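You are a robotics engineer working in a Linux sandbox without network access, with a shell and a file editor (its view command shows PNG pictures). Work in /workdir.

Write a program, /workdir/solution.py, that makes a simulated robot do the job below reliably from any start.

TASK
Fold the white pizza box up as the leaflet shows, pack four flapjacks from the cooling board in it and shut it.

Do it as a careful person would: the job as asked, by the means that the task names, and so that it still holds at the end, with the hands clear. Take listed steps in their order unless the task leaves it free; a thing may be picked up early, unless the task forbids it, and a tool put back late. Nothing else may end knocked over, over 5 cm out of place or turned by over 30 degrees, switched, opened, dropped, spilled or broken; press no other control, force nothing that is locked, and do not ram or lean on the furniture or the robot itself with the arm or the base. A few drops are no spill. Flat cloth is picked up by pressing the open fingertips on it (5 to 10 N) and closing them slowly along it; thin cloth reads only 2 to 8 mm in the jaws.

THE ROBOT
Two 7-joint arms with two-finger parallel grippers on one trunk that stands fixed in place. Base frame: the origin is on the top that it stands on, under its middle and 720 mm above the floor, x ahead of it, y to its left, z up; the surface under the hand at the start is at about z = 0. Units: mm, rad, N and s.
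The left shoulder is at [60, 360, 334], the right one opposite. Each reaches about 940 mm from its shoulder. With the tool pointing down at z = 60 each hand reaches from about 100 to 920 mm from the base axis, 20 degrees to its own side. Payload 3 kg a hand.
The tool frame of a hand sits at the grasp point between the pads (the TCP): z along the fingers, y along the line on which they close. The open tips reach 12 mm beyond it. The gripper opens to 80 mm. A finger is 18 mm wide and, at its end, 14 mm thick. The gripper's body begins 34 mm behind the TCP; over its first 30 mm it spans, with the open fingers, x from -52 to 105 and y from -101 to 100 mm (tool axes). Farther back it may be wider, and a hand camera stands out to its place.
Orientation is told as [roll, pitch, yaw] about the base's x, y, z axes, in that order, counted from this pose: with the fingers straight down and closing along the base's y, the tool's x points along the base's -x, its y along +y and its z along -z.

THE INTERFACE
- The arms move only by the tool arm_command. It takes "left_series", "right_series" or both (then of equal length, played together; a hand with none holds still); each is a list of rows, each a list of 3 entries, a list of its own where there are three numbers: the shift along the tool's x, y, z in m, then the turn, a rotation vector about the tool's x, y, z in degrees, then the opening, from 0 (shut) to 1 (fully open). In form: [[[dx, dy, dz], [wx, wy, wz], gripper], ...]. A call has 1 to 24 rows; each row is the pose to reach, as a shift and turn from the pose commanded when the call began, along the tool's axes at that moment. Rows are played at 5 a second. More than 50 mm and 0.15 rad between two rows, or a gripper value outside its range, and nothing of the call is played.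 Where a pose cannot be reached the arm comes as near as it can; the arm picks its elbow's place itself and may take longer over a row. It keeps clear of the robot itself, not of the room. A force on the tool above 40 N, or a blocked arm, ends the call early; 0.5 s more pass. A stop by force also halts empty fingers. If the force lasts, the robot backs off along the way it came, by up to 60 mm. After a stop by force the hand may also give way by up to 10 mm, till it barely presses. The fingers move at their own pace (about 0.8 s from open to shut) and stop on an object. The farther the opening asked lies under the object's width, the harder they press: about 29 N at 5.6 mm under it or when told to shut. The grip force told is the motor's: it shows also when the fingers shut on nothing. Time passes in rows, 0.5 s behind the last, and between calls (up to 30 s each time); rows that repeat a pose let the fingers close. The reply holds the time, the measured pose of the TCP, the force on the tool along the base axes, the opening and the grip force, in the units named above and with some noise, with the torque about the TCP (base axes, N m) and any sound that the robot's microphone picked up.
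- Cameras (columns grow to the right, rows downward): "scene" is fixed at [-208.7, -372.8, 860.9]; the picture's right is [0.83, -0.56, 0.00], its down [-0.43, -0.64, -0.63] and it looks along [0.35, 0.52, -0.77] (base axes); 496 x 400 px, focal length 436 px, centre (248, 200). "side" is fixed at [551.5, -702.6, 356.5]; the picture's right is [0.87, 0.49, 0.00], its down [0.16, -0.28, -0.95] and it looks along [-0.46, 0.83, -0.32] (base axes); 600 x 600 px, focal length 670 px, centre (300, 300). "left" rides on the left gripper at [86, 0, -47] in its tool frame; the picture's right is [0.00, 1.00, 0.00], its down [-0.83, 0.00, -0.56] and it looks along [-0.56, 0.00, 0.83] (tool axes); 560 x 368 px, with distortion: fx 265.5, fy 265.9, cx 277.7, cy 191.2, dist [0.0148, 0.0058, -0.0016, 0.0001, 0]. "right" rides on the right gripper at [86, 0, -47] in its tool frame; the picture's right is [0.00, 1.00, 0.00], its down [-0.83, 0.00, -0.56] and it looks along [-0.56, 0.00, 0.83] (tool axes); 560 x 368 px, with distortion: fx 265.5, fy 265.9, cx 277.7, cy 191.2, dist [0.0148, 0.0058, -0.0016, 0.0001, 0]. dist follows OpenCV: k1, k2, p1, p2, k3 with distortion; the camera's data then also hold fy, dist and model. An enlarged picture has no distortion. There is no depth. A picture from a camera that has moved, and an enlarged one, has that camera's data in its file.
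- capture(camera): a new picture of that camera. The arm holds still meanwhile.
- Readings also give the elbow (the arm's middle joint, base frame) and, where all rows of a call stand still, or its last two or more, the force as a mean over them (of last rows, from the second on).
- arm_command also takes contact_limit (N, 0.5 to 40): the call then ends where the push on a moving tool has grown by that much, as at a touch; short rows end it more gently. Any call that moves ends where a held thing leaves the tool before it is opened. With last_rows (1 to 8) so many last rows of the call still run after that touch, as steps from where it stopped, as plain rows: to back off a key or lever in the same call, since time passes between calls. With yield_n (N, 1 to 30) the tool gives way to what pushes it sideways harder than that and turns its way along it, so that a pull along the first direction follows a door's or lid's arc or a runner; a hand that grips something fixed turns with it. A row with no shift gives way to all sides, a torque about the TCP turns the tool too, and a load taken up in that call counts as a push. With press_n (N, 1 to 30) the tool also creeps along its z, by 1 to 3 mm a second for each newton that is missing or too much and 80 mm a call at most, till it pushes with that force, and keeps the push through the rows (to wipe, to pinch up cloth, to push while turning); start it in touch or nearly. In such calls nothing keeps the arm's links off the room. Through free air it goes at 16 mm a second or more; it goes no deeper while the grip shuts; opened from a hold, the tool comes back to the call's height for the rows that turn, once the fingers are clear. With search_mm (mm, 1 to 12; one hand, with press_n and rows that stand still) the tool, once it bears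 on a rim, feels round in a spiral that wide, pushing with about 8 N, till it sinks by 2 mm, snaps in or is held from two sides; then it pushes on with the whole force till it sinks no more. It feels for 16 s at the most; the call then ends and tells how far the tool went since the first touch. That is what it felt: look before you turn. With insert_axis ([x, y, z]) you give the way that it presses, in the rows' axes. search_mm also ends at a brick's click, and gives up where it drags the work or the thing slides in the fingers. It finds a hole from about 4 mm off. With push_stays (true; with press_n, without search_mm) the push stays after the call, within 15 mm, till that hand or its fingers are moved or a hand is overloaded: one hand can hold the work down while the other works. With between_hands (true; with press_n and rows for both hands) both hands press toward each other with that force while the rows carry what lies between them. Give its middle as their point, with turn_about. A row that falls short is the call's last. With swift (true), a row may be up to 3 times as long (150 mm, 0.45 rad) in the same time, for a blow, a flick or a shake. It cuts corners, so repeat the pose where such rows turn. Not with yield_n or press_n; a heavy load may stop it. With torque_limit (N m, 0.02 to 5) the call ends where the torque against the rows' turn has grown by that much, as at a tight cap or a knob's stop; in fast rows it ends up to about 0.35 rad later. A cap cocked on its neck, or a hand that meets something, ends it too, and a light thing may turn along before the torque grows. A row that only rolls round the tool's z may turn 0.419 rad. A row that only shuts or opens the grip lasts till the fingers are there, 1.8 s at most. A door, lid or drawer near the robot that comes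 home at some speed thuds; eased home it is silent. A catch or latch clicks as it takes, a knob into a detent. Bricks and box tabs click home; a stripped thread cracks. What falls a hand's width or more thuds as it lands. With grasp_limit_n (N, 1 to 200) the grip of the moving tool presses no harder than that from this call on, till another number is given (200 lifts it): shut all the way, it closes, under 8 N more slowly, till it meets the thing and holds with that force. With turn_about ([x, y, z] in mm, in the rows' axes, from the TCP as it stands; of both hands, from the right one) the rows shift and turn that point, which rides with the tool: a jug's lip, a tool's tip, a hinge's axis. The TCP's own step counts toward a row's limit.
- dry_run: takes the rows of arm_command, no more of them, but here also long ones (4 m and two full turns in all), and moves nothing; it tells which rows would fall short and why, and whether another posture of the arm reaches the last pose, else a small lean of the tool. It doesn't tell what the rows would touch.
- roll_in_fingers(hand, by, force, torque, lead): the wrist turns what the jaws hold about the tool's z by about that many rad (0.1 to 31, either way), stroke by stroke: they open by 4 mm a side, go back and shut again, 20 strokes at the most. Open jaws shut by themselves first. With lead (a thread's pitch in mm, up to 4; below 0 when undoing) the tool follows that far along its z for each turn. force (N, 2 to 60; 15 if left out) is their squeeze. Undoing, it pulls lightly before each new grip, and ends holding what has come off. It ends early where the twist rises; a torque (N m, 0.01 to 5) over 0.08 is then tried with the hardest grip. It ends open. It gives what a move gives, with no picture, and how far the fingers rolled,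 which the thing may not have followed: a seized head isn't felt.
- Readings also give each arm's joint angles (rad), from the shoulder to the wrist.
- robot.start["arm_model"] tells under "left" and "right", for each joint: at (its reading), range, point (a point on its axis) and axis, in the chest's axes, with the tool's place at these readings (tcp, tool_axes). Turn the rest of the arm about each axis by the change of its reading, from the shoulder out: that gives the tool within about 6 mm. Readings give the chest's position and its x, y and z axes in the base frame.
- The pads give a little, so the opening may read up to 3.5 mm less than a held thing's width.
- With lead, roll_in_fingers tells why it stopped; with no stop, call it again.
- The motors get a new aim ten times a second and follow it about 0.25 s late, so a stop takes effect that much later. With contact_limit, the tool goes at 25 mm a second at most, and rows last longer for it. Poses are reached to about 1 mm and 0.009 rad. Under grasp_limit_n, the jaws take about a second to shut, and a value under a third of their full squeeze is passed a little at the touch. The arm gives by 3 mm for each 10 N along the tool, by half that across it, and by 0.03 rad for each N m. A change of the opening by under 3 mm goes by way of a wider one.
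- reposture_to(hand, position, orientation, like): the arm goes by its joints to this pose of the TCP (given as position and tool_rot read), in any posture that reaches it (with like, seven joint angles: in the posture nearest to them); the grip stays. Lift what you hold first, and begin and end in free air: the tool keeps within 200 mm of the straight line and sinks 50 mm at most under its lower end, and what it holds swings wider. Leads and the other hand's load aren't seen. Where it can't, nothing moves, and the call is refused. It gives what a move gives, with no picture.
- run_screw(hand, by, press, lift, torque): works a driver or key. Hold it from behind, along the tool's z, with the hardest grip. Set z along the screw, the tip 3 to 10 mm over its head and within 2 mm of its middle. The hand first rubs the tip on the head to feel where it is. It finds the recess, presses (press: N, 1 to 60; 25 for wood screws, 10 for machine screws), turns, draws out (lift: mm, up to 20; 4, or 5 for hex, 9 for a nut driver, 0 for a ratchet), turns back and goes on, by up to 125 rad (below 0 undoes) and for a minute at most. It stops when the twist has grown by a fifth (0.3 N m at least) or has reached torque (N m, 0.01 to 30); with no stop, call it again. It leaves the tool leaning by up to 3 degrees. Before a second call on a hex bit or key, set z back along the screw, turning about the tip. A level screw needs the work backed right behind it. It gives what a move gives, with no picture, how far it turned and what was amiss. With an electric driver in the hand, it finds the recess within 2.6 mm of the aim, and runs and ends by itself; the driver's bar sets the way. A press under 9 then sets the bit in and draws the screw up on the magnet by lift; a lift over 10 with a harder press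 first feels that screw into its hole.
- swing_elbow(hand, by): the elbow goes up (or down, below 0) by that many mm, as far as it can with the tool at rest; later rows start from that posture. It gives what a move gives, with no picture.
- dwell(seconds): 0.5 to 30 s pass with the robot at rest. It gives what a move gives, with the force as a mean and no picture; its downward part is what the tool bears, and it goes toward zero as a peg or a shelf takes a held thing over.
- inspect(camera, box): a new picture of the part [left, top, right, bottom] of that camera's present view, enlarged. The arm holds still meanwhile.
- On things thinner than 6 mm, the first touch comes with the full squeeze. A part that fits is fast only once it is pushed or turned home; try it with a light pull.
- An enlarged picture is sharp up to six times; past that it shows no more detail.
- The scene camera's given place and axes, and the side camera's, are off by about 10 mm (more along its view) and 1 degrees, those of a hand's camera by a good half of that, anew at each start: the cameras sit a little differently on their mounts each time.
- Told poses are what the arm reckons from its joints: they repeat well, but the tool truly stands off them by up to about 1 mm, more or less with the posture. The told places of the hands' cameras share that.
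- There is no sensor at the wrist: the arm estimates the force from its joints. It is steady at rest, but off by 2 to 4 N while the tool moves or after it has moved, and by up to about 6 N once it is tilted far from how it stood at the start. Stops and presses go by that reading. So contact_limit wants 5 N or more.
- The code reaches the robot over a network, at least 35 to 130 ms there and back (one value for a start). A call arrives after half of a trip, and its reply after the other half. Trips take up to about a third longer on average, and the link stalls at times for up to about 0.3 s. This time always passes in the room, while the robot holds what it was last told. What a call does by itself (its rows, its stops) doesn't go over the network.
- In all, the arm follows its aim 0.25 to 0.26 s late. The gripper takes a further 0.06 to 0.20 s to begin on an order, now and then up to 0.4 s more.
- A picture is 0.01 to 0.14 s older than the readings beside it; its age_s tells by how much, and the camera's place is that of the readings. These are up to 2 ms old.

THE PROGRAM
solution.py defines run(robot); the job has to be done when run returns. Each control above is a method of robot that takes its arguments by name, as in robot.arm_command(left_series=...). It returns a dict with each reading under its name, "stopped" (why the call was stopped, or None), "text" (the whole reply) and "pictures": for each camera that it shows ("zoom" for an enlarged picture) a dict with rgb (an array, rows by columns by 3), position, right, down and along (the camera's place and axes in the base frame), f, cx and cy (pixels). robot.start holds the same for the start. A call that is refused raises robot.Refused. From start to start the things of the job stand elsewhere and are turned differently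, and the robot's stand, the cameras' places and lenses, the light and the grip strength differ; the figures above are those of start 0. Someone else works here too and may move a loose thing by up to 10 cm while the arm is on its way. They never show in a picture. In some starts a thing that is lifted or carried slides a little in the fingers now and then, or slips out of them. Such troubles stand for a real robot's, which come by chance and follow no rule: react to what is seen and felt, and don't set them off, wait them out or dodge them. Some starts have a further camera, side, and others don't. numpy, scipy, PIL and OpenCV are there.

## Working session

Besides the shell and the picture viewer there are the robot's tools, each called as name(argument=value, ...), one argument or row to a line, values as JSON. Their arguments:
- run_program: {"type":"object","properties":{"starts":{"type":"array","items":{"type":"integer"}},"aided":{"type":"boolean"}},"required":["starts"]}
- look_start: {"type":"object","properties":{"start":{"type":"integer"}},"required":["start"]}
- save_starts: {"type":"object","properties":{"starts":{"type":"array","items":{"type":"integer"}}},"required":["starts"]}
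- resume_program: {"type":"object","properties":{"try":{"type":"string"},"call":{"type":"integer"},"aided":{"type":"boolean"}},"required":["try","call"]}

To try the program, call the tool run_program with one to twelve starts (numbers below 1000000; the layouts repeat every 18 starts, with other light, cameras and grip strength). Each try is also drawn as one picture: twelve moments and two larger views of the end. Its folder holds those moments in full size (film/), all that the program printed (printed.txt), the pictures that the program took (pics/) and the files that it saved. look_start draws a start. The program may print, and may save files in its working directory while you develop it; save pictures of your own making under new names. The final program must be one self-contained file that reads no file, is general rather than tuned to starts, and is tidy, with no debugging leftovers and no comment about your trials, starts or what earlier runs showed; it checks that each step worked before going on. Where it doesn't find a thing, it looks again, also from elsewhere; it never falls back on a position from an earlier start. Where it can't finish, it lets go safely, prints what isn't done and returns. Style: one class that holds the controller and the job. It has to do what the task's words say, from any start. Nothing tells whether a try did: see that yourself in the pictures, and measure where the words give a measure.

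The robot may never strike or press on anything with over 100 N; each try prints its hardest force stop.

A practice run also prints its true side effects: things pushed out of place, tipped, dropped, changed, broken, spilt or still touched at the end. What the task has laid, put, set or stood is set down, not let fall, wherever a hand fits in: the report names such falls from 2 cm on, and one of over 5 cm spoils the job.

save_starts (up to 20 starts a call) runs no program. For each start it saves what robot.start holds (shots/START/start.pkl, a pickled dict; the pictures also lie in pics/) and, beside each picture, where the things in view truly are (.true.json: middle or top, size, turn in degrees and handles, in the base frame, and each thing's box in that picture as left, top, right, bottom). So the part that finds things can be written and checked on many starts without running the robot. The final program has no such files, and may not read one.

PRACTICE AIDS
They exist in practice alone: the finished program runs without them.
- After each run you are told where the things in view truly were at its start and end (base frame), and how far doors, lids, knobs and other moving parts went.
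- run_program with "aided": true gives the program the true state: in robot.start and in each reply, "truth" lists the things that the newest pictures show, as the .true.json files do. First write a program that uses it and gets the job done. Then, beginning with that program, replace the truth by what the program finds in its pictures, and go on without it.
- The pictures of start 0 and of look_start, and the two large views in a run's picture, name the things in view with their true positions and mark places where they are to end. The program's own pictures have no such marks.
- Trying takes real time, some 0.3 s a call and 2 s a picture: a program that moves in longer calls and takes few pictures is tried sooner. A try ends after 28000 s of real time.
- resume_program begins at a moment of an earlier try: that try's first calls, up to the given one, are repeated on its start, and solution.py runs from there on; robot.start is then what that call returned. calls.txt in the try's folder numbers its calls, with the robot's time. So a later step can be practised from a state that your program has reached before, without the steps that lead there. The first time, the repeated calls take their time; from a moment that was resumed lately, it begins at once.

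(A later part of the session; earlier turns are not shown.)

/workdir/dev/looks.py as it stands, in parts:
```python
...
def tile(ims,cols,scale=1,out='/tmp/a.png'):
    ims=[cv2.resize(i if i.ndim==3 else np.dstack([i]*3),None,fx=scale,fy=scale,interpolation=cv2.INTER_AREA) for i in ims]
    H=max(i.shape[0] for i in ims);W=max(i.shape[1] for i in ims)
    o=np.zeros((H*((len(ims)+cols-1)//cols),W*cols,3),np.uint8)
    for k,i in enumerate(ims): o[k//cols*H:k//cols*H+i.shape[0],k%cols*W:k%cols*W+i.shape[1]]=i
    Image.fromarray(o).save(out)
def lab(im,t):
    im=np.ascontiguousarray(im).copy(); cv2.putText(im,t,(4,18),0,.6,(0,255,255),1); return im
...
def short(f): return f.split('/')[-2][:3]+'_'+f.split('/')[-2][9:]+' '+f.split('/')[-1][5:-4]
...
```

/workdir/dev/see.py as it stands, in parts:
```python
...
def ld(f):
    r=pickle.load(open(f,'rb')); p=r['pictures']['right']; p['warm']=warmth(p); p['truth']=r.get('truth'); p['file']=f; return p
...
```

View /tmp/a.png

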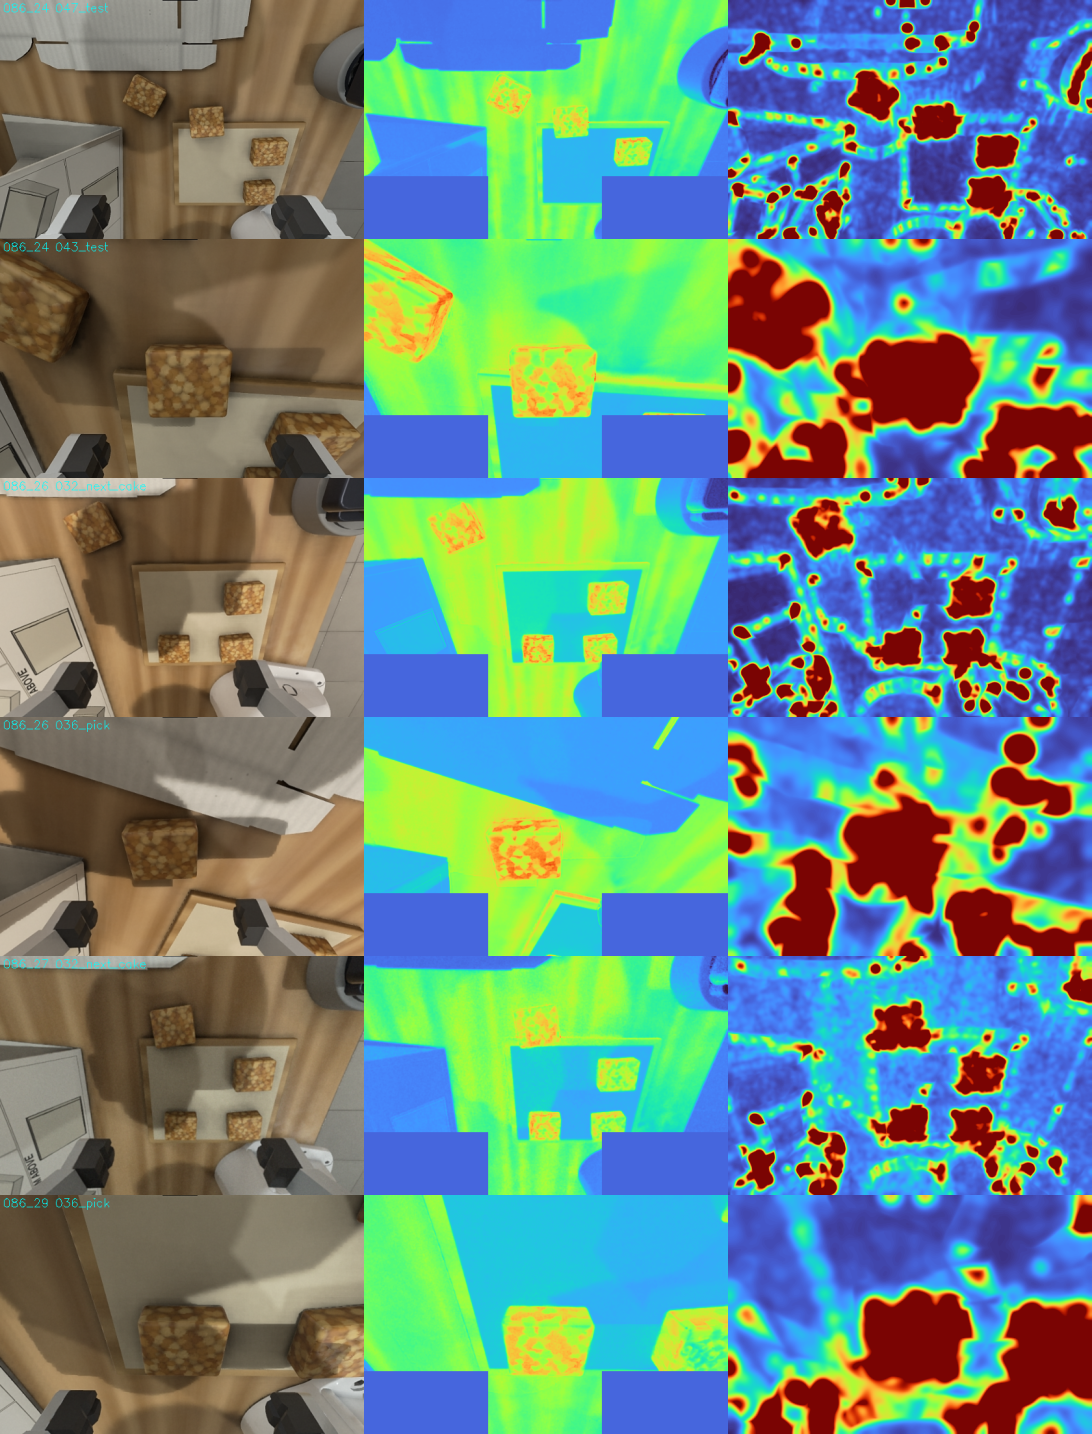

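```bash
cd /workdir/dev; cat > /tmp/w.py <<'E'
import sys; sys.path.insert(0,'/workdir/dev')
from see import *
ims=[]
cm=lambda x:cv2.applyColorMap(np.clip(x,0,255).astype(np.uint8),cv2.COLORMAP_TURBO)[...,::-1]
R='/workdir/runs/'
for f in ['086_start24/look_047_test','086_start26/look_036_pick','086_start27/look_032_next_cake','086_start29/look_036_pick','085_start18/look_264_survey','085_start19/look_207_pick']:
    p=ld(R+f+'.pkl'); s=p['f']/p['position'][2]
    rgb=cv2.GaussianBlur(np.asarray(p["rgb"], np.float32), (0, 0), 0.7*s)+8; w=np.log(rgb[...,0]/rgb[...,2])
    K=cv2.getStructuringElement(cv2.MORPH_ELLIPSE,(int(13*s)|1,)*2)
    c,o=(cv2.morphologyEx(w,m,K) for m in(cv2.MORPH_CLOSE,cv2.MORPH_OPEN))
    ims+=[lab(p['rgb'],short(R+f+'.pkl')),cm((c+.2)*150),cm((c-o)*700)]
tile(ims,3,.65)
E
python3 /tmp/w.py
```

```text
(no output)
```

View /tmp/a.png

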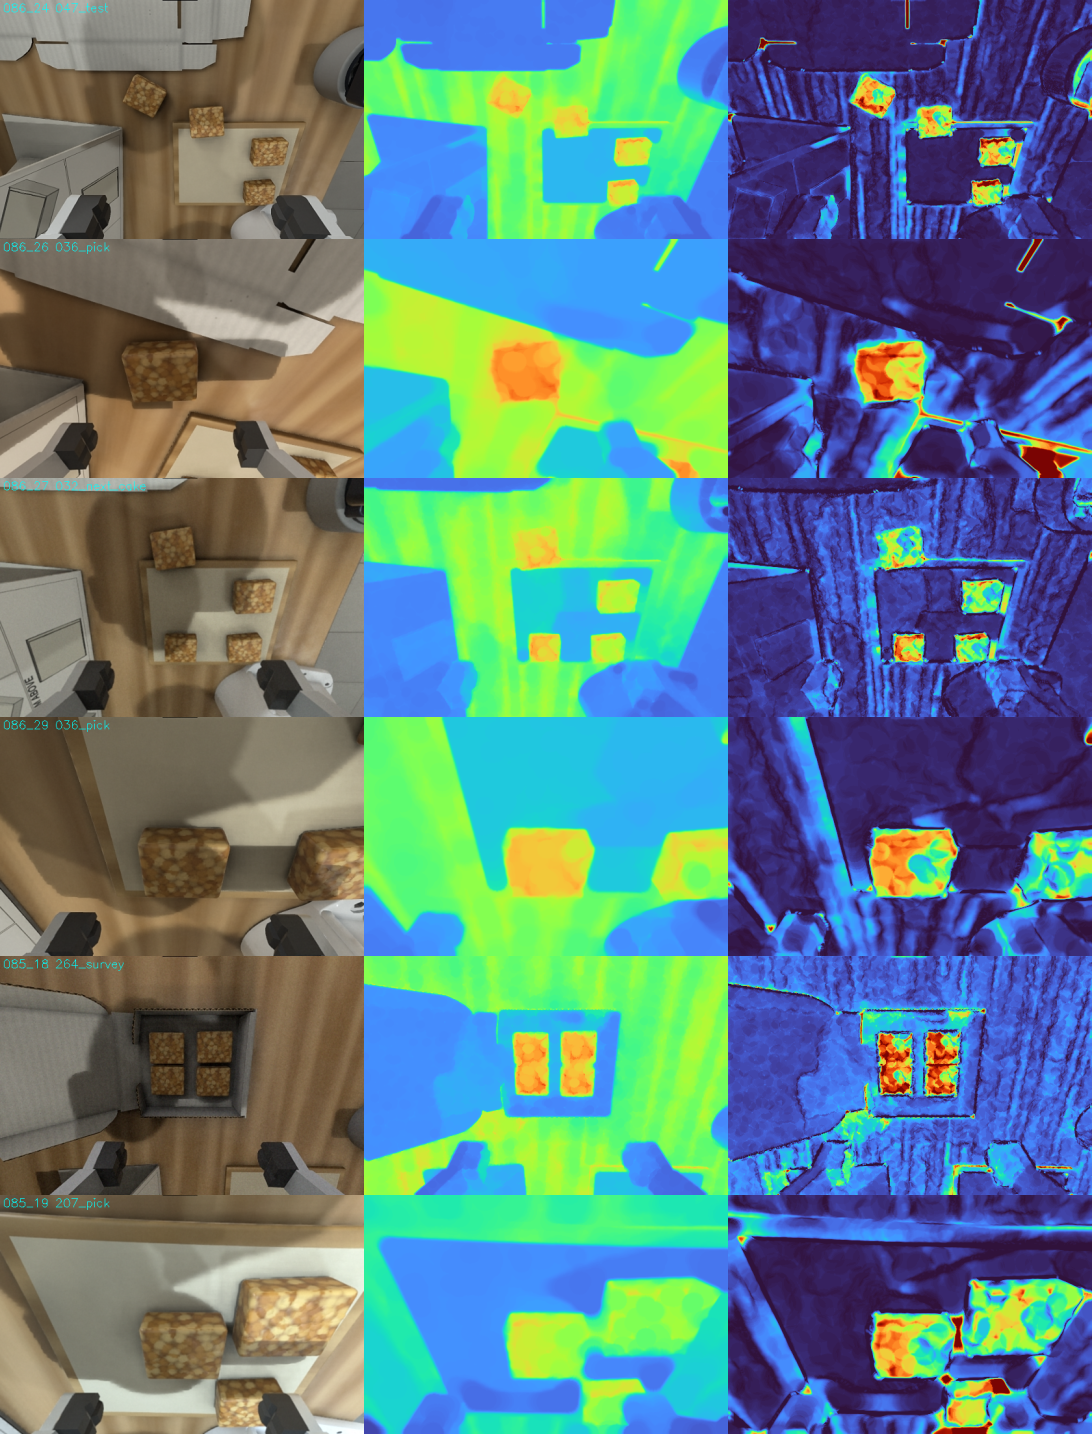

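```bash
cd /workdir/dev; ls; wc -l parts/*; cat parts/10_head.py parts/15_see.py
```

```text
base.py
brief.sh
chk.py
clr.py
ed.py
fake.py
harness.py
hj.py
inhand.py
kin.py
last.sh
log.sh
looks.py
mk.sh
mont.py
mounts.pkl
parts
parts_v1
parts_v2
parts_v3
rep.py
s.py
scan.py
see.py
selfc.py
state_236.pkl
sum.sh
vis.py
  100 parts/10_head.py
  164 parts/15_see.py
  147 parts/20_motion.py
   83 parts/30_look.py
  182 parts/40_fold.py
  126 parts/45_lid.py
   85 parts/50_pack.py
  102 parts/55_shut.py
  215 parts/60_job.py
 1204 total
"""Fold a pizza box from its blank, pack four flapjacks in it and shut it.

Box frame: the origin is on the table under the middle of the box's floor,
u points to the lid, v to the left and z up. Lengths are in mm, angles in degrees.
"""
import re

import cv2
import numpy as np
from scipy.ndimage import correlate1d, map_coordinates
from scipy.optimize import least_squares
from scipy.spatial.transform import Rotation

OTHER = {"left": "right", "right": "left"}
SIDE = {"left": 1, "right": -1}
DOWN = np.diag([-1.0, 1.0, -1.0])

# A fingertip: half its width, its thickness, and its reach beyond the TCP.
TIP_X, TIP_Y, TIP_Z = 8.8, 13.3, 12.0

# The card.
CARD = 3.0
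WALL = 38.0
SIDE_V = 76.0
END_U = 81.5
EAR_U = 78.5
BACK = 38.5
LID = 153.0
WING_V = 72.0
TUCK = 29.0

# Angles of the back wall and the lid: as they spring back, while the wings are folded, and for packing.
LID_UP = (45.0, 11.0)
LID_BACK = (50.0, 19.0)
LID_OPEN = (22.0, 12.0)
LID_AJAR = 70.0

# A flapjack, the cooling board's height, and how high above its foot a flapjack is gripped.
CAKE = (52.0, 46.0, 21.0)
BOARD = 8.0
GRIP_Z = 17.0

# In the base frame: where both arms reach all round the blank, and where the left hand waits and parks.
WORK_PLACE = (320.0, -112.0)
LEFT_WAITS = (250.0, 130.0, 260.0)
LEFT_PARKS = (500.0, 620.0, 400.0)


class Trouble(Exception):
    """A step could not be done."""


def vec(*values):
    return np.array(values, float)


def cos(angle):
    return np.cos(np.radians(angle))


def sin(angle):
    return np.sin(np.radians(angle))


def rot(axis, angle):
    return Rotation.from_euler(axis, angle, degrees=True).as_matrix()


def tool(yaw, lean=0.0, roll=0.0):
    """Axes of a hand that points down; it leans toward its camera, which is at -u for yaw 0."""
    return rot("z", yaw) @ rot("y", -lean) @ rot("x", roll) @ DOWN


def lid_point(wall, lid, height, depth=0.0):
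    """A point `height` up the lid and `depth` inside it, for these angles of the back wall and the lid."""
    return vec(END_U + BACK * cos(wall) + height * cos(wall + lid) - depth * sin(wall + lid), 0,
               CARD / 2 + BACK * sin(wall) + height * sin(wall + lid) + depth * cos(wall + lid))


POSTURE = {
    "left side": (1.0, 0.2, 0.0, 2.7, 0.0, 0.2, -0.6),
    "right side": (-0.5, 0.3, 0.6, 2.8, -1.4, 0.2, -0.2),
    "right holds side": (-0.1, 0.3, 0.4, 2.6, -2.2, -0.2, 0.8),
    "left holds side": (0.6, 0.4, 0.4, 2.5, 0.1, 0.1, -0.8),
    "left holds front": (1.7, 0.4, -0.4, 2.4, -0.1, 0.3, 1.4),
    "right ears": (-1.1, 0.8, 1.2, 2.6, -1.3, 0.8, -1.9),
    "right holds back": (-0.7, 0.8, 1.1, 2.4, -1.0, 0.8, -1.9),
    "left parks": (1.8, 0.2, -2.35, 2.1, 0.15, 1.2, -0.65),
    "right packs": (0.0, 0.5, 1.0, 2.4, -1.0, 0.6, 0.2),
    "left returns": (0.0, -0.2, -0.5, 2.1, -0.1, 1.2, -0.5),
    "right clicks": (0.0, 0.1, 0.4, 2.8, -2.4, -0.2, 1.3),
    "right turns": (-0.5, 0.5, 0.8, 2.6, -1.3, 0.4, -0.5),
    "right wings": (-1.3, 0.6, 1.7, 2.4, -0.7, 1.0, -0.8),
    "right shuts": (-1.2, 0.5, 1.4, 2.4, -0.6, 0.6, -0.8),
    "left shuts": (0.6, 0.4, 0.1, 2.0, -0.2, 0.6, -0.2),
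    "right looks": (-0.8, 0.2, 1.65, 2.5, -0.5, 1.05, -0.35),
    "left rolls": (1.3, 0.3, 0.0, 2.5, 0.0, 0.4, -0.2),
}


# The left half of each panel: what it hangs on, a point and the axis of its crease, and its outline when flat.
PANELS = {
    "floor": (None, (0, 0), (0, 0), ((-80, 0), (80, 0), (80, 74.5), (-80, 74.5))),
    "side": ("floor", (0, SIDE_V), (1, 0), ((-79, 74.5), (79, 74.5), (79, 114), (-79, 114))),
    "back ear": ("side", (EAR_U, 0), (0, -1), ((78, 79), (123.2, 79), (123.2, 102), (104, 112), (78, 112))),
    "front ear": ("side", (-EAR_U, 0), (0, 1), ((-78, 79), (-127, 79), (-127, 102), (-107.6, 112), (-78, 112))),
    "front": ("floor", (-END_U, 0), (0, 1), ((-80, 0), (-120.5, 0), (-120.5, 77.5), (-80, 77.5))),
    "top": ("front", (-119.5, 0), (0, 1), ((-119, 0), (-126, 0), (-126, 73.5), (-119, 73.5))),
    "inner": ("top", (-125.5, 0), (0, 1), ((-125, 0), (-162, 0), (-162, 25), (-165, 27), (-165, 56), (-162, 58),
                                          (-162, 70.4), (-125, 73.2))),
    "back": ("floor", (END_U, 0), (0, -1), ((80, 0), (120.5, 0), (120.5, 76), (80, 76))),
    "lid": ("back", (END_U + BACK, 0), (0, -1), ((119, 0), (272, 0), (272, 72), (119, 72))),
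    "wing": ("lid", (0, WING_V), (1, 0), ((125, 71), (132, 85), (145.5, 95), (160, 101.3), (253.6, 101.3),
                                          (265.6, 71))),
    "flap": ("lid", (271.5, 0), (0, -1), ((271, 0), (301.2, 0), (301.2, 55), (271, 67))),
}


def box_model(shape):
    """Both faces of each panel; `shape` gives a crease one angle, or one for the left and one for the right."""
    sheets = []
    for half, sign in enumerate((1, -1)):
        for name, panel in PANELS.items():
            faces = np.array([[(*corner, z) for corner in panel[3]] for z in (0.0, CARD)])
            while name:
                parent, point, axis, _ = PANELS[name]
                turn = Rotation.from_rotvec(vec(*axis, 0) * np.resize(shape.get(name, 0), 2)[half], degrees=True)
                faces = (faces - vec(*point, CARD / 2)) @ turn.as_matrix().T + vec(*point, CARD / 2)
                name = parent
            sheets.append(faces * (1, sign, 1))
    # The angles of an open lid are known only roughly, so its outline isn't relied on.
    sure = (EAR_U if 0 < shape.get("back", 0) < 80 else np.inf, np.inf, 65)
    return {"sheets": sheets, "warm": -1, "level": CARD, "sure": sure}


def cake_model(foot):
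    """The faces of a flapjack that stands at this height."""
    low = vec((-1, -1, 0), (1, -1, 0), (1, 1, 0), (-1, 1, 0)) * CAKE / 2 + (0, 0, foot)
    high = low + (0, 0, CAKE[2])
    walls = [(low[i - 1], low[i], high[i], high[i - 1]) for i in range(4)]
    return {"sheets": vec(high, *walls)[:, None], "warm": 1, "level": foot + CAKE[2], "sure": np.inf}


def camera(picture, mount, place=(0.0, 0.0, 0.0)):
    """Place and axes of a picture's camera in the frame (x, y, yaw), put right by the error of its mount."""
    axes = np.column_stack([picture[key] for key in ("right", "down", "along")])
    back = rot("z", -place[2])
    return (back @ (picture["position"] + axes @ mount[:3] - vec(*place[:2], 0)),
            back @ axes @ Rotation.from_rotvec(mount[3:], degrees=True).as_matrix())


def project(picture, eye, axes, points):
    """Columns and rows at which a camera with that place and those axes shows the points."""
    x, y, z = np.moveaxis((points - eye) @ axes, -1, 0)
    x, y = x / np.maximum(z, 1), y / np.maximum(z, 1)
    k1, k2, p1, p2, k3 = picture.get("dist", np.zeros(5))
    r = x * x + y * y
    x, y = x * k + 2 * p1 * x * y + p2 * (r + 2 * x * x), y * k + p1 * (r + 2 * y * y) + 2 * p2 * x * y
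    return np.stack([picture["cx"] + picture["f"] * x, picture["cy"] + picture.get("fy", picture["f"]) * y], -1)


def sample(image, pixels):
    """An image's values at these columns and rows; NaN outside it."""
    return map_coordinates(image, [pixels[..., 1] - 0.5, pixels[..., 0] - 0.5], order=1, cval=np.nan)


def warmth(picture):
    """How much redder than blue each pixel is: low on card, high on wood, in light and shade. NaN at the fingers."""
    rgb = cv2.GaussianBlur(np.asarray(picture["rgb"], np.float32), (0, 0), 0.6) + 8
    warm = np.log(rgb[..., 0] / rgb[..., 2])
    rows, columns = np.indices(warm.shape)
    warm[(rows > picture["cy"] + 0.3 * picture["f"]) & (abs(columns - picture["cx"]) > 0.33 * picture["f"])] = np.nan
    return warm


def outline(picture, eye, axes, model):
    """Points of a model that lie on its outline in a picture, and the outline's outward normals there."""
    mask = np.zeros(picture["warm"].shape, np.uint8)
    points, normals = [], []
    for faces in model["sheets"]:
        corners = faces[np.argmin(np.linalg.norm(faces[:, 0] - eye, axis=1))]
        ring = np.concatenate([np.linspace(a, b, int(np.linalg.norm(b - a) / 4) + 2)[:-1]
                               for a, b in zip(corners, np.roll(corners, -1, 0))])
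        pixels = np.clip(project(picture, eye, axes, ring), -4000, 4000)
        cv2.fillPoly(mask, [np.round(8 * pixels - 4).astype(np.int32)], 1, shift=3)
        along = np.roll(pixels, -1, 0) - np.roll(pixels, 1, 0)
        sense = np.sign(cv2.contourArea(pixels.astype(np.float32), oriented=True))
        straight = np.linalg.norm(np.roll(ring, -1, 0) + np.roll(ring, 1, 0) - 2 * ring, axis=1) < 0.1
        points.append(ring[straight])
        normals.append((sense * along[:, ::-1] * (1, -1) / (np.linalg.norm(along, axis=1)[:, None] + 1e-9))[straight])
    points, normals = np.concatenate(points), np.concatenate(normals)
    mask = cv2.morphologyEx(mask, cv2.MORPH_CLOSE, np.ones((7, 7))) + 0 * picture["warm"]
    across = project(picture, eye, axes, points) + np.multiply.outer((-4, 2, 5), normals)
    clear = (abs(sample(mask, across).T - (1, 0, 0)) < 0.3).all(1) & (points < model["sure"]).all(1)
    return points[clear], normals[clear]


def edges(image, pixels, normals, reach):
    """How far along each normal, within `reach` pixels, the image falls off most steeply; NaN where it hardly does."""
    steps = np.arange(-reach - 3, reach + 3.1, 0.5)
    profile = sample(image, pixels[:, None] + steps[:, None] * normals[:, None])
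    kernel = np.arange(6, -7, -1) * np.exp(-np.arange(-6, 7) ** 2 / 18)
    fall = np.nan_to_num(correlate1d(profile, kernel / kernel[:6].sum())[:, 6:-6])
    peak, each = np.argmax(fall[:, 1:-1], 1) + 1, np.arange(len(fall))
    before, best, after = (fall[each, peak + step] for step in (-1, 0, 1))
    offset = steps[6:-6][peak] + 0.25 * (before - after) / np.minimum(before - 2 * best + after, -1e-6)
    return np.where((best > 0.08) & (best >= np.maximum(before, after)), offset, np.nan)


def search(picture, mount, model, place, span, turn, count=1):
    """The likeliest places (x, y, yaw) of a model, within `span` and `turn` of `place`."""
    step, level = 3, model["level"]
    eye, axes = camera(picture, mount, (*place[:2], 0))
    size, shifts = int(max(abs(faces).max() for faces in model["sheets"]) + 45) // step, int(span) // step
    ticks = step * np.arange(-size - shifts, size + shifts + 1.0)
    plan = sample(picture["warm"], project(picture, eye, axes, np.stack(np.meshgrid(ticks, ticks, level), -1)[:, :, 0]))
    low, high = np.nanpercentile(picture["warm"], (3, 85))
    plan = np.nan_to_num(model["warm"] * (plan - (low + high) / 2)).astype(np.float32)
    yaws, scores = place[2] + np.arange(-turn, turn + 1, 3), []
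    for yaw in yaws:
        shadow = np.zeros((2 * size + 1,) * 2, np.float32)
        for faces in model["sheets"]:
            rays = faces[0] @ rot("z", yaw).T - eye
            corners = eye + rays * (level - eye[2]) / np.minimum(rays[:, 2:], -20)
            cv2.fillPoly(shadow, [np.round(corners[:, :2] / step + size).astype(np.int32)], 1)
        rim = shadow - cv2.erode(shadow, np.ones((11, 11)))
        band = cv2.dilate(shadow, np.ones((7, 7))) - shadow
        scores.append(cv2.matchTemplate(plan, rim / rim.sum() - band / band.sum(), cv2.TM_CCORR))
    scores, found = np.array(scores), []
    for _ in range(count):
        index, row, column = np.unravel_index(scores.argmax(), scores.shape)
        found.append(vec(place[0] + step * (column - shifts), place[1] + step * (row - shifts), yaws[index]))
        scores[:, max(0, row - 11):row + 12, max(0, column - 11):column + 12] = -np.inf
    return found


def fit(pictures, mount, model, place, slack):
    """Lay a model's outline on the pictures' edges, letting the camera's mount give by about `slack` mm.

    Give the model's place, the mount's error, and the share of the outline that lies on an edge.
    """
    def view(picture, values):
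        return camera(picture, mount + slack * values[4:] * (1, 1, 1, 0.1, 0.1, 0.1), values[:3])

    def misfit(values):
        errors = [((project(picture, *view(picture, values), points) - targets) * normals).sum(1) + values[3]
                  for picture, points, normals, targets in matches]
        return np.concatenate([(values[:3] - place) / 50, np.repeat(values[3:] / 2, 16), *errors])

    values = vec(*place, *np.zeros(7))
    for reach in (12, 6, 4, 4):
        matches, shares = [], []
        for picture in pictures:
            points, normals = outline(picture, *view(picture, values), model)
            pixels = project(picture, *view(picture, values), points)
            offsets = edges(model["warm"] * picture["warm"], pixels, normals, reach)
            seen = np.isfinite(offsets)
            matches.append((picture, points[seen], normals[seen], (pixels + offsets[:, None] * normals)[seen]))
            shares += [(abs(offsets - values[3]) < 2.5) @ weights / (weights.sum() + 3) for weights in normals.T ** 2]
        values = least_squares(misfit, values, loss="cauchy", f_scale=reach / 4).x
    return values[:3], mount + slack * values[4:] * (1, 1, 1, 0.1, 0.1, 0.1), min(shares)
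```

```bash
cd /workdir/dev; cat parts/20_motion.py parts/30_look.py
```

```text
class PizzaBoxJob:
    def __init__(self, robot):
        self.robot = robot
        self.now = robot.start
        self.aim = {hand: self.pose(hand) for hand in SIDE}
        self.jaw = {hand: min(80.0, self.now[hand + "_grip_width"]) for hand in SIDE}
        self.rows = {hand: [] for hand in SIDE}
        self.way_out = {}
        self.again = False
        self.mount = np.zeros(6)
        self.picture = None
        self.table = 0.0
        self.shape = {}
        self.clicks = 0
        self.packed = []
        self.set_box(*WORK_PLACE, 0.0)

    # ---- moving ----

    def set_box(self, x, y, yaw):
        self.origin, self.yaw, self.axes = vec(x, y, 0), yaw, rot("z", yaw)

    def pose(self, hand):
        turn = Rotation.from_euler("xyz", self.now[hand + "_tool_rot"]).as_matrix()
        return vec(*self.now[hand + "_position"]), turn @ DOWN

    def place(self, hand):
        """The measured TCP in the box frame."""
        return self.axes.T @ (self.pose(hand)[0] - self.origin)

    def force(self, hand):
        """The force on the tool in the box frame."""
        return self.axes.T @ vec(*self.now.get(hand + "_mean force", self.now[hand + "_ft_force"]))

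    def width(self, hand):
        return self.now[hand + "_grip_width"]

    def last_row(self, hand):
        return self.rows[hand][-1] if self.rows[hand] else (*self.aim[hand], self.jaw[hand])

    def to_base(self, hand, point=None, axes=None, jaw=None, speed=200.0, rest=0):
        """Queue a straight move to a pose in the base frame, and `rest` rows of standing there."""
        start, start_axes, start_jaw = self.last_row(hand)
        shift = np.zeros(3) if point is None else vec(*point) - start
        turn = np.zeros(3) if axes is None else Rotation.from_matrix(start_axes.T @ axes).as_rotvec()
        opening = 0.0 if jaw is None else jaw - start_jaw
        count = max(1, int(np.ceil(max(np.linalg.norm(shift) * 5 / speed, np.linalg.norm(turn) / 0.145))))
        for row in range(1, count + rest + 1):
            part = min(1.0, row / count)
            self.rows[hand].append((start + part * shift, start_axes @ Rotation.from_rotvec(part * turn).as_matrix(),
                                    start_jaw + part * opening))

    def to(self, hand, point=None, axes=None, **how):
        """Queue a straight move to a pose in the box frame."""
        self.to_base(hand, None if point is None else self.origin + self.axes @ vec(*point),
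                     None if axes is None else self.axes @ axes, **how)

    def by(self, hand, shift, **how):
        """Queue a shift along the box's axes."""
        self.to_base(hand, self.last_row(hand)[0] + self.axes @ vec(*shift), **how)

    def series(self, hand, rows):
        start, start_axes = self.aim[hand]
        return [[(start_axes.T @ (point - start) / 1000).tolist(),
                 Rotation.from_matrix(start_axes.T @ axes).as_rotvec(degrees=True).tolist(),
                 float(np.clip(jaw / 80, 0, 1))] for point, axes, jaw in rows]

    def play(self, may_stop=False, **options):
        """Play the queued rows of both hands; tell whether they ran to their end."""
        count = max(map(len, self.rows.values()))
        queued = {hand: rows + rows[-1:] * (count - len(rows)) for hand, rows in self.rows.items() if rows}
        self.rows = {hand: [] for hand in SIDE}
        done = 0
        while done < count:
            parts = {hand: rows[done:done + 24] for hand, rows in queued.items()}
            self.now = self.robot.arm_command(
                **{hand + "_series": self.series(hand, part) for hand, part in parts.items()}, **options)
            self.clicks += "".join(re.findall("heard:.*", self.now["text"])).count("click")
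            stop = self.now["stopped"] or ("out of reach" in self.now["text"] and "out of reach")
            for hand, part in parts.items():
                self.aim[hand] = self.pose(hand) if stop or "press_n" in options else part[-1][:2]
                self.jaw[hand] = part[-1][2]
            if stop and may_stop and "passed its limit" not in self.now["text"]:
                return False
            parted = re.search(r"row (\d+) .*held thing left", self.now["text"])
            if parted:
                # Card that parts from one finger while it is being folded is no reason to stop.
                done += int(parted.group(1))
                for hand, rows in queued.items():
                    self.to_base(hand, *rows[done - 1])
                    self.rows[hand] += rows[done:]
                return self.play(**options)
            if stop:
                raise Trouble(f"the {' and '.join(parts)} hand was held up: {stop}")
            done += 24
        return True

    def settle(self, hand, tries=2):
        """Play the queued rows, which end in free air, and take out what error is left."""
        point, axes, _ = self.last_row(hand)
        self.play()
        for _ in range(tries):
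            at, at_axes = self.pose(hand)
            if np.abs(at - point).max() < 0.4 and Rotation.from_matrix(at_axes.T @ axes).magnitude() < 0.01:
                break
            self.aim[hand] = at, at_axes
            self.to_base(hand, point, axes, rest=1)
            self.play()

    def posture(self, hand, point, axes, name):
        self.posture_base(hand, self.origin + self.axes @ vec(*point), self.axes @ axes, name)

    def posture_base(self, hand, point, axes, name):
        """Play the queued rows, then go by the joints to a pose, in the named posture of the arm."""
        self.play()
        point = vec(*point)
        self.now = self.robot.reposture_to(hand=hand, position=point.tolist(), like=list(POSTURE[f"{hand} {name}"]),
                                           orientation=Rotation.from_matrix(axes @ DOWN).as_euler("xyz").tolist())
        self.aim[hand] = self.pose(hand) if self.now["stopped"] else (point, axes)
        if self.now["stopped"]:
            raise Trouble(f"the {hand} arm was held up: {self.now['stopped']}")

    def touch(self, hand, shift, speed=4.0, limit=5.0):
        """Feel along `shift`; give the place of the TCP at the touch, or None."""
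        start, axes = self.aim[hand]
        self.by(hand, shift, speed=speed)
        if self.play(may_stop=True, contact_limit=limit):
            return None
        way = self.axes @ vec(*shift) / np.linalg.norm(shift)
        self.aim[hand] = start + way * ((self.pose(hand)[0] - start) @ way), axes
        return self.place(hand)


    def wait(self, seconds):
        self.play()
        self.now = self.robot.dwell(seconds=seconds)

    def pinch(self, hand, what, least, most, **options):
        """Shut the jaws, and make sure that they hold something of that width."""
        self.play()
        self.to(hand, jaw=0)
        self.play(**options)
        self.check_grip(hand, what, least, most)

    def check_grip(self, hand, what, least, most):
        if not least <= self.width(hand) <= most:
            raise Trouble(f"the {hand} hand doesn't hold {what}: its jaws read {self.width(hand)} mm")

    # ---- looking ----

    def look(self):
        """Play the queued rows, then take a picture with the right hand's camera."""
        self.play()
        picture = self.robot.capture(camera="right")["pictures"]["right"]
        self.picture = {**picture, "warm": warmth(picture)}
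        return self.picture

    def seen_at(self, image, points):
        """What an image made of the last picture shows at these points of the box frame."""
        view = camera(self.picture, self.mount, (*self.origin[:2], self.yaw))
        return sample(image, project(self.picture, *view, points))

    def bare(self, start, end):
        """Whether the last picture shows the table, and no card, along this line."""
        card, wood = np.nanpercentile(self.picture["warm"], (3, 85))
        return np.mean(self.seen_at(self.picture["warm"], np.linspace(start, end, 30)) > 0.6 * card + 0.4 * wood) > 0.5

    def ear_is_in(self, end, sign):
        """Whether the last picture shows the dark cut edge of that ear across the end of the floor."""
        blue = np.log(np.asarray(self.picture["rgb"], np.float32)[..., 2] + 8)
        dark = cv2.dilate(cv2.morphologyEx(blue, cv2.MORPH_BLACKHAT, np.ones((11, 11))), np.ones((3, 3)))
        angles, reach = np.meshgrid(np.arange(20, 101, 4), np.arange(16, 45, 2))
        edge = np.dstack([end * (EAR_U + reach * cos(angles)), sign * (SIDE_V + 3 - reach * sin(angles)),
                          np.interp(reach, (27, 47), (38.5, 30))])
        darkness = np.percentile(np.nan_to_num(self.seen_at(dark, edge)), 30, axis=0)
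        return darkness.max() > 0.15 and angles[0, darkness.argmax()] >= 64

    def find_blank(self):
        """Find the flat blank and, from three views of it, how the camera sits on its mount."""
        model = box_model({})
        self.to_base("right", (400, -125, 250), DOWN, jaw=80)
        for x, y, z in ((340, -80, 240), (330, -150, 320), (420, -40, 340)):
            self.to_base("right", (x, y, z), tool(80, -25))
            pictures = [self.look()]
            place, = search(pictures[0], self.mount, model, (x - 110, y - 30, 0), 180, 45)
            place, mount, share = fit(pictures, self.mount, model, place, 6)
            if share > 0.6:
                break
        else:
            raise Trouble("the blank is not in sight")
        for point in ((170, 0, 200), (-60, 0, 75)):
            self.set_box(*place)
            self.to("right", point, tool(0, -35))
            pictures.append(self.look())
            place, mount, share = fit(pictures, mount, model, place, 6)
            if share < 0.45:
                raise Trouble("the blank is no longer where it was seen")
        self.mount = mount
        self.set_box(*place)

    def survey(self):
        """Take the hands clear, look down on the box, and set its frame by the picture."""
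        if self.last_row("left")[0][1] < LEFT_WAITS[1] - 20:
            self.by("left", (0, 0, 50))
            self.to_base("left", LEFT_WAITS, tool(-45))
            self.play()
        if self.last_row("right")[0][2] < 150 and "lid" not in self.shape:
            self.by("right", (0, 0, 40))
            self.to("right", (90, -40, 150))
        model, axes = box_model(self.shape), tool(90, -20)
        for point, span in (((10, 25, 205), 45), ((50, 50, 290), 150), ((-20, 10, 330), 150)):
            self.to("right", point, axes, jaw=80)
            self.posture("right", point, axes, "looks")
            place, = search(self.look(), self.mount, model, (*self.origin[:2], self.yaw), span, span / 4)
            place, _, share = fit([self.picture], self.mount, model, place, 0.5)
            if share > 0.4:
                self.set_box(*place)
                return
        raise Trouble("the box is not in sight")

    def find_cakes(self, foot, near, span, count):
        """The flapjacks at that height in the last picture, as (x, y, foot, turn), within `span` of `near`."""
        model, cakes = cake_model(foot), []
        for guess in search(self.picture, self.mount, model, (*near[:2], 0), span, 45, count):
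            place, _, share = max((fit([self.picture], self.mount, model, guess + (0, 0, turn), 0.2)
                                   for turn in (0, 90)), key=lambda result: result[2])
            if share > 0.55:
                cakes.append(vec(*place[:2], foot, (place[2] + 45) % 90 - 45))
        return cakes
```

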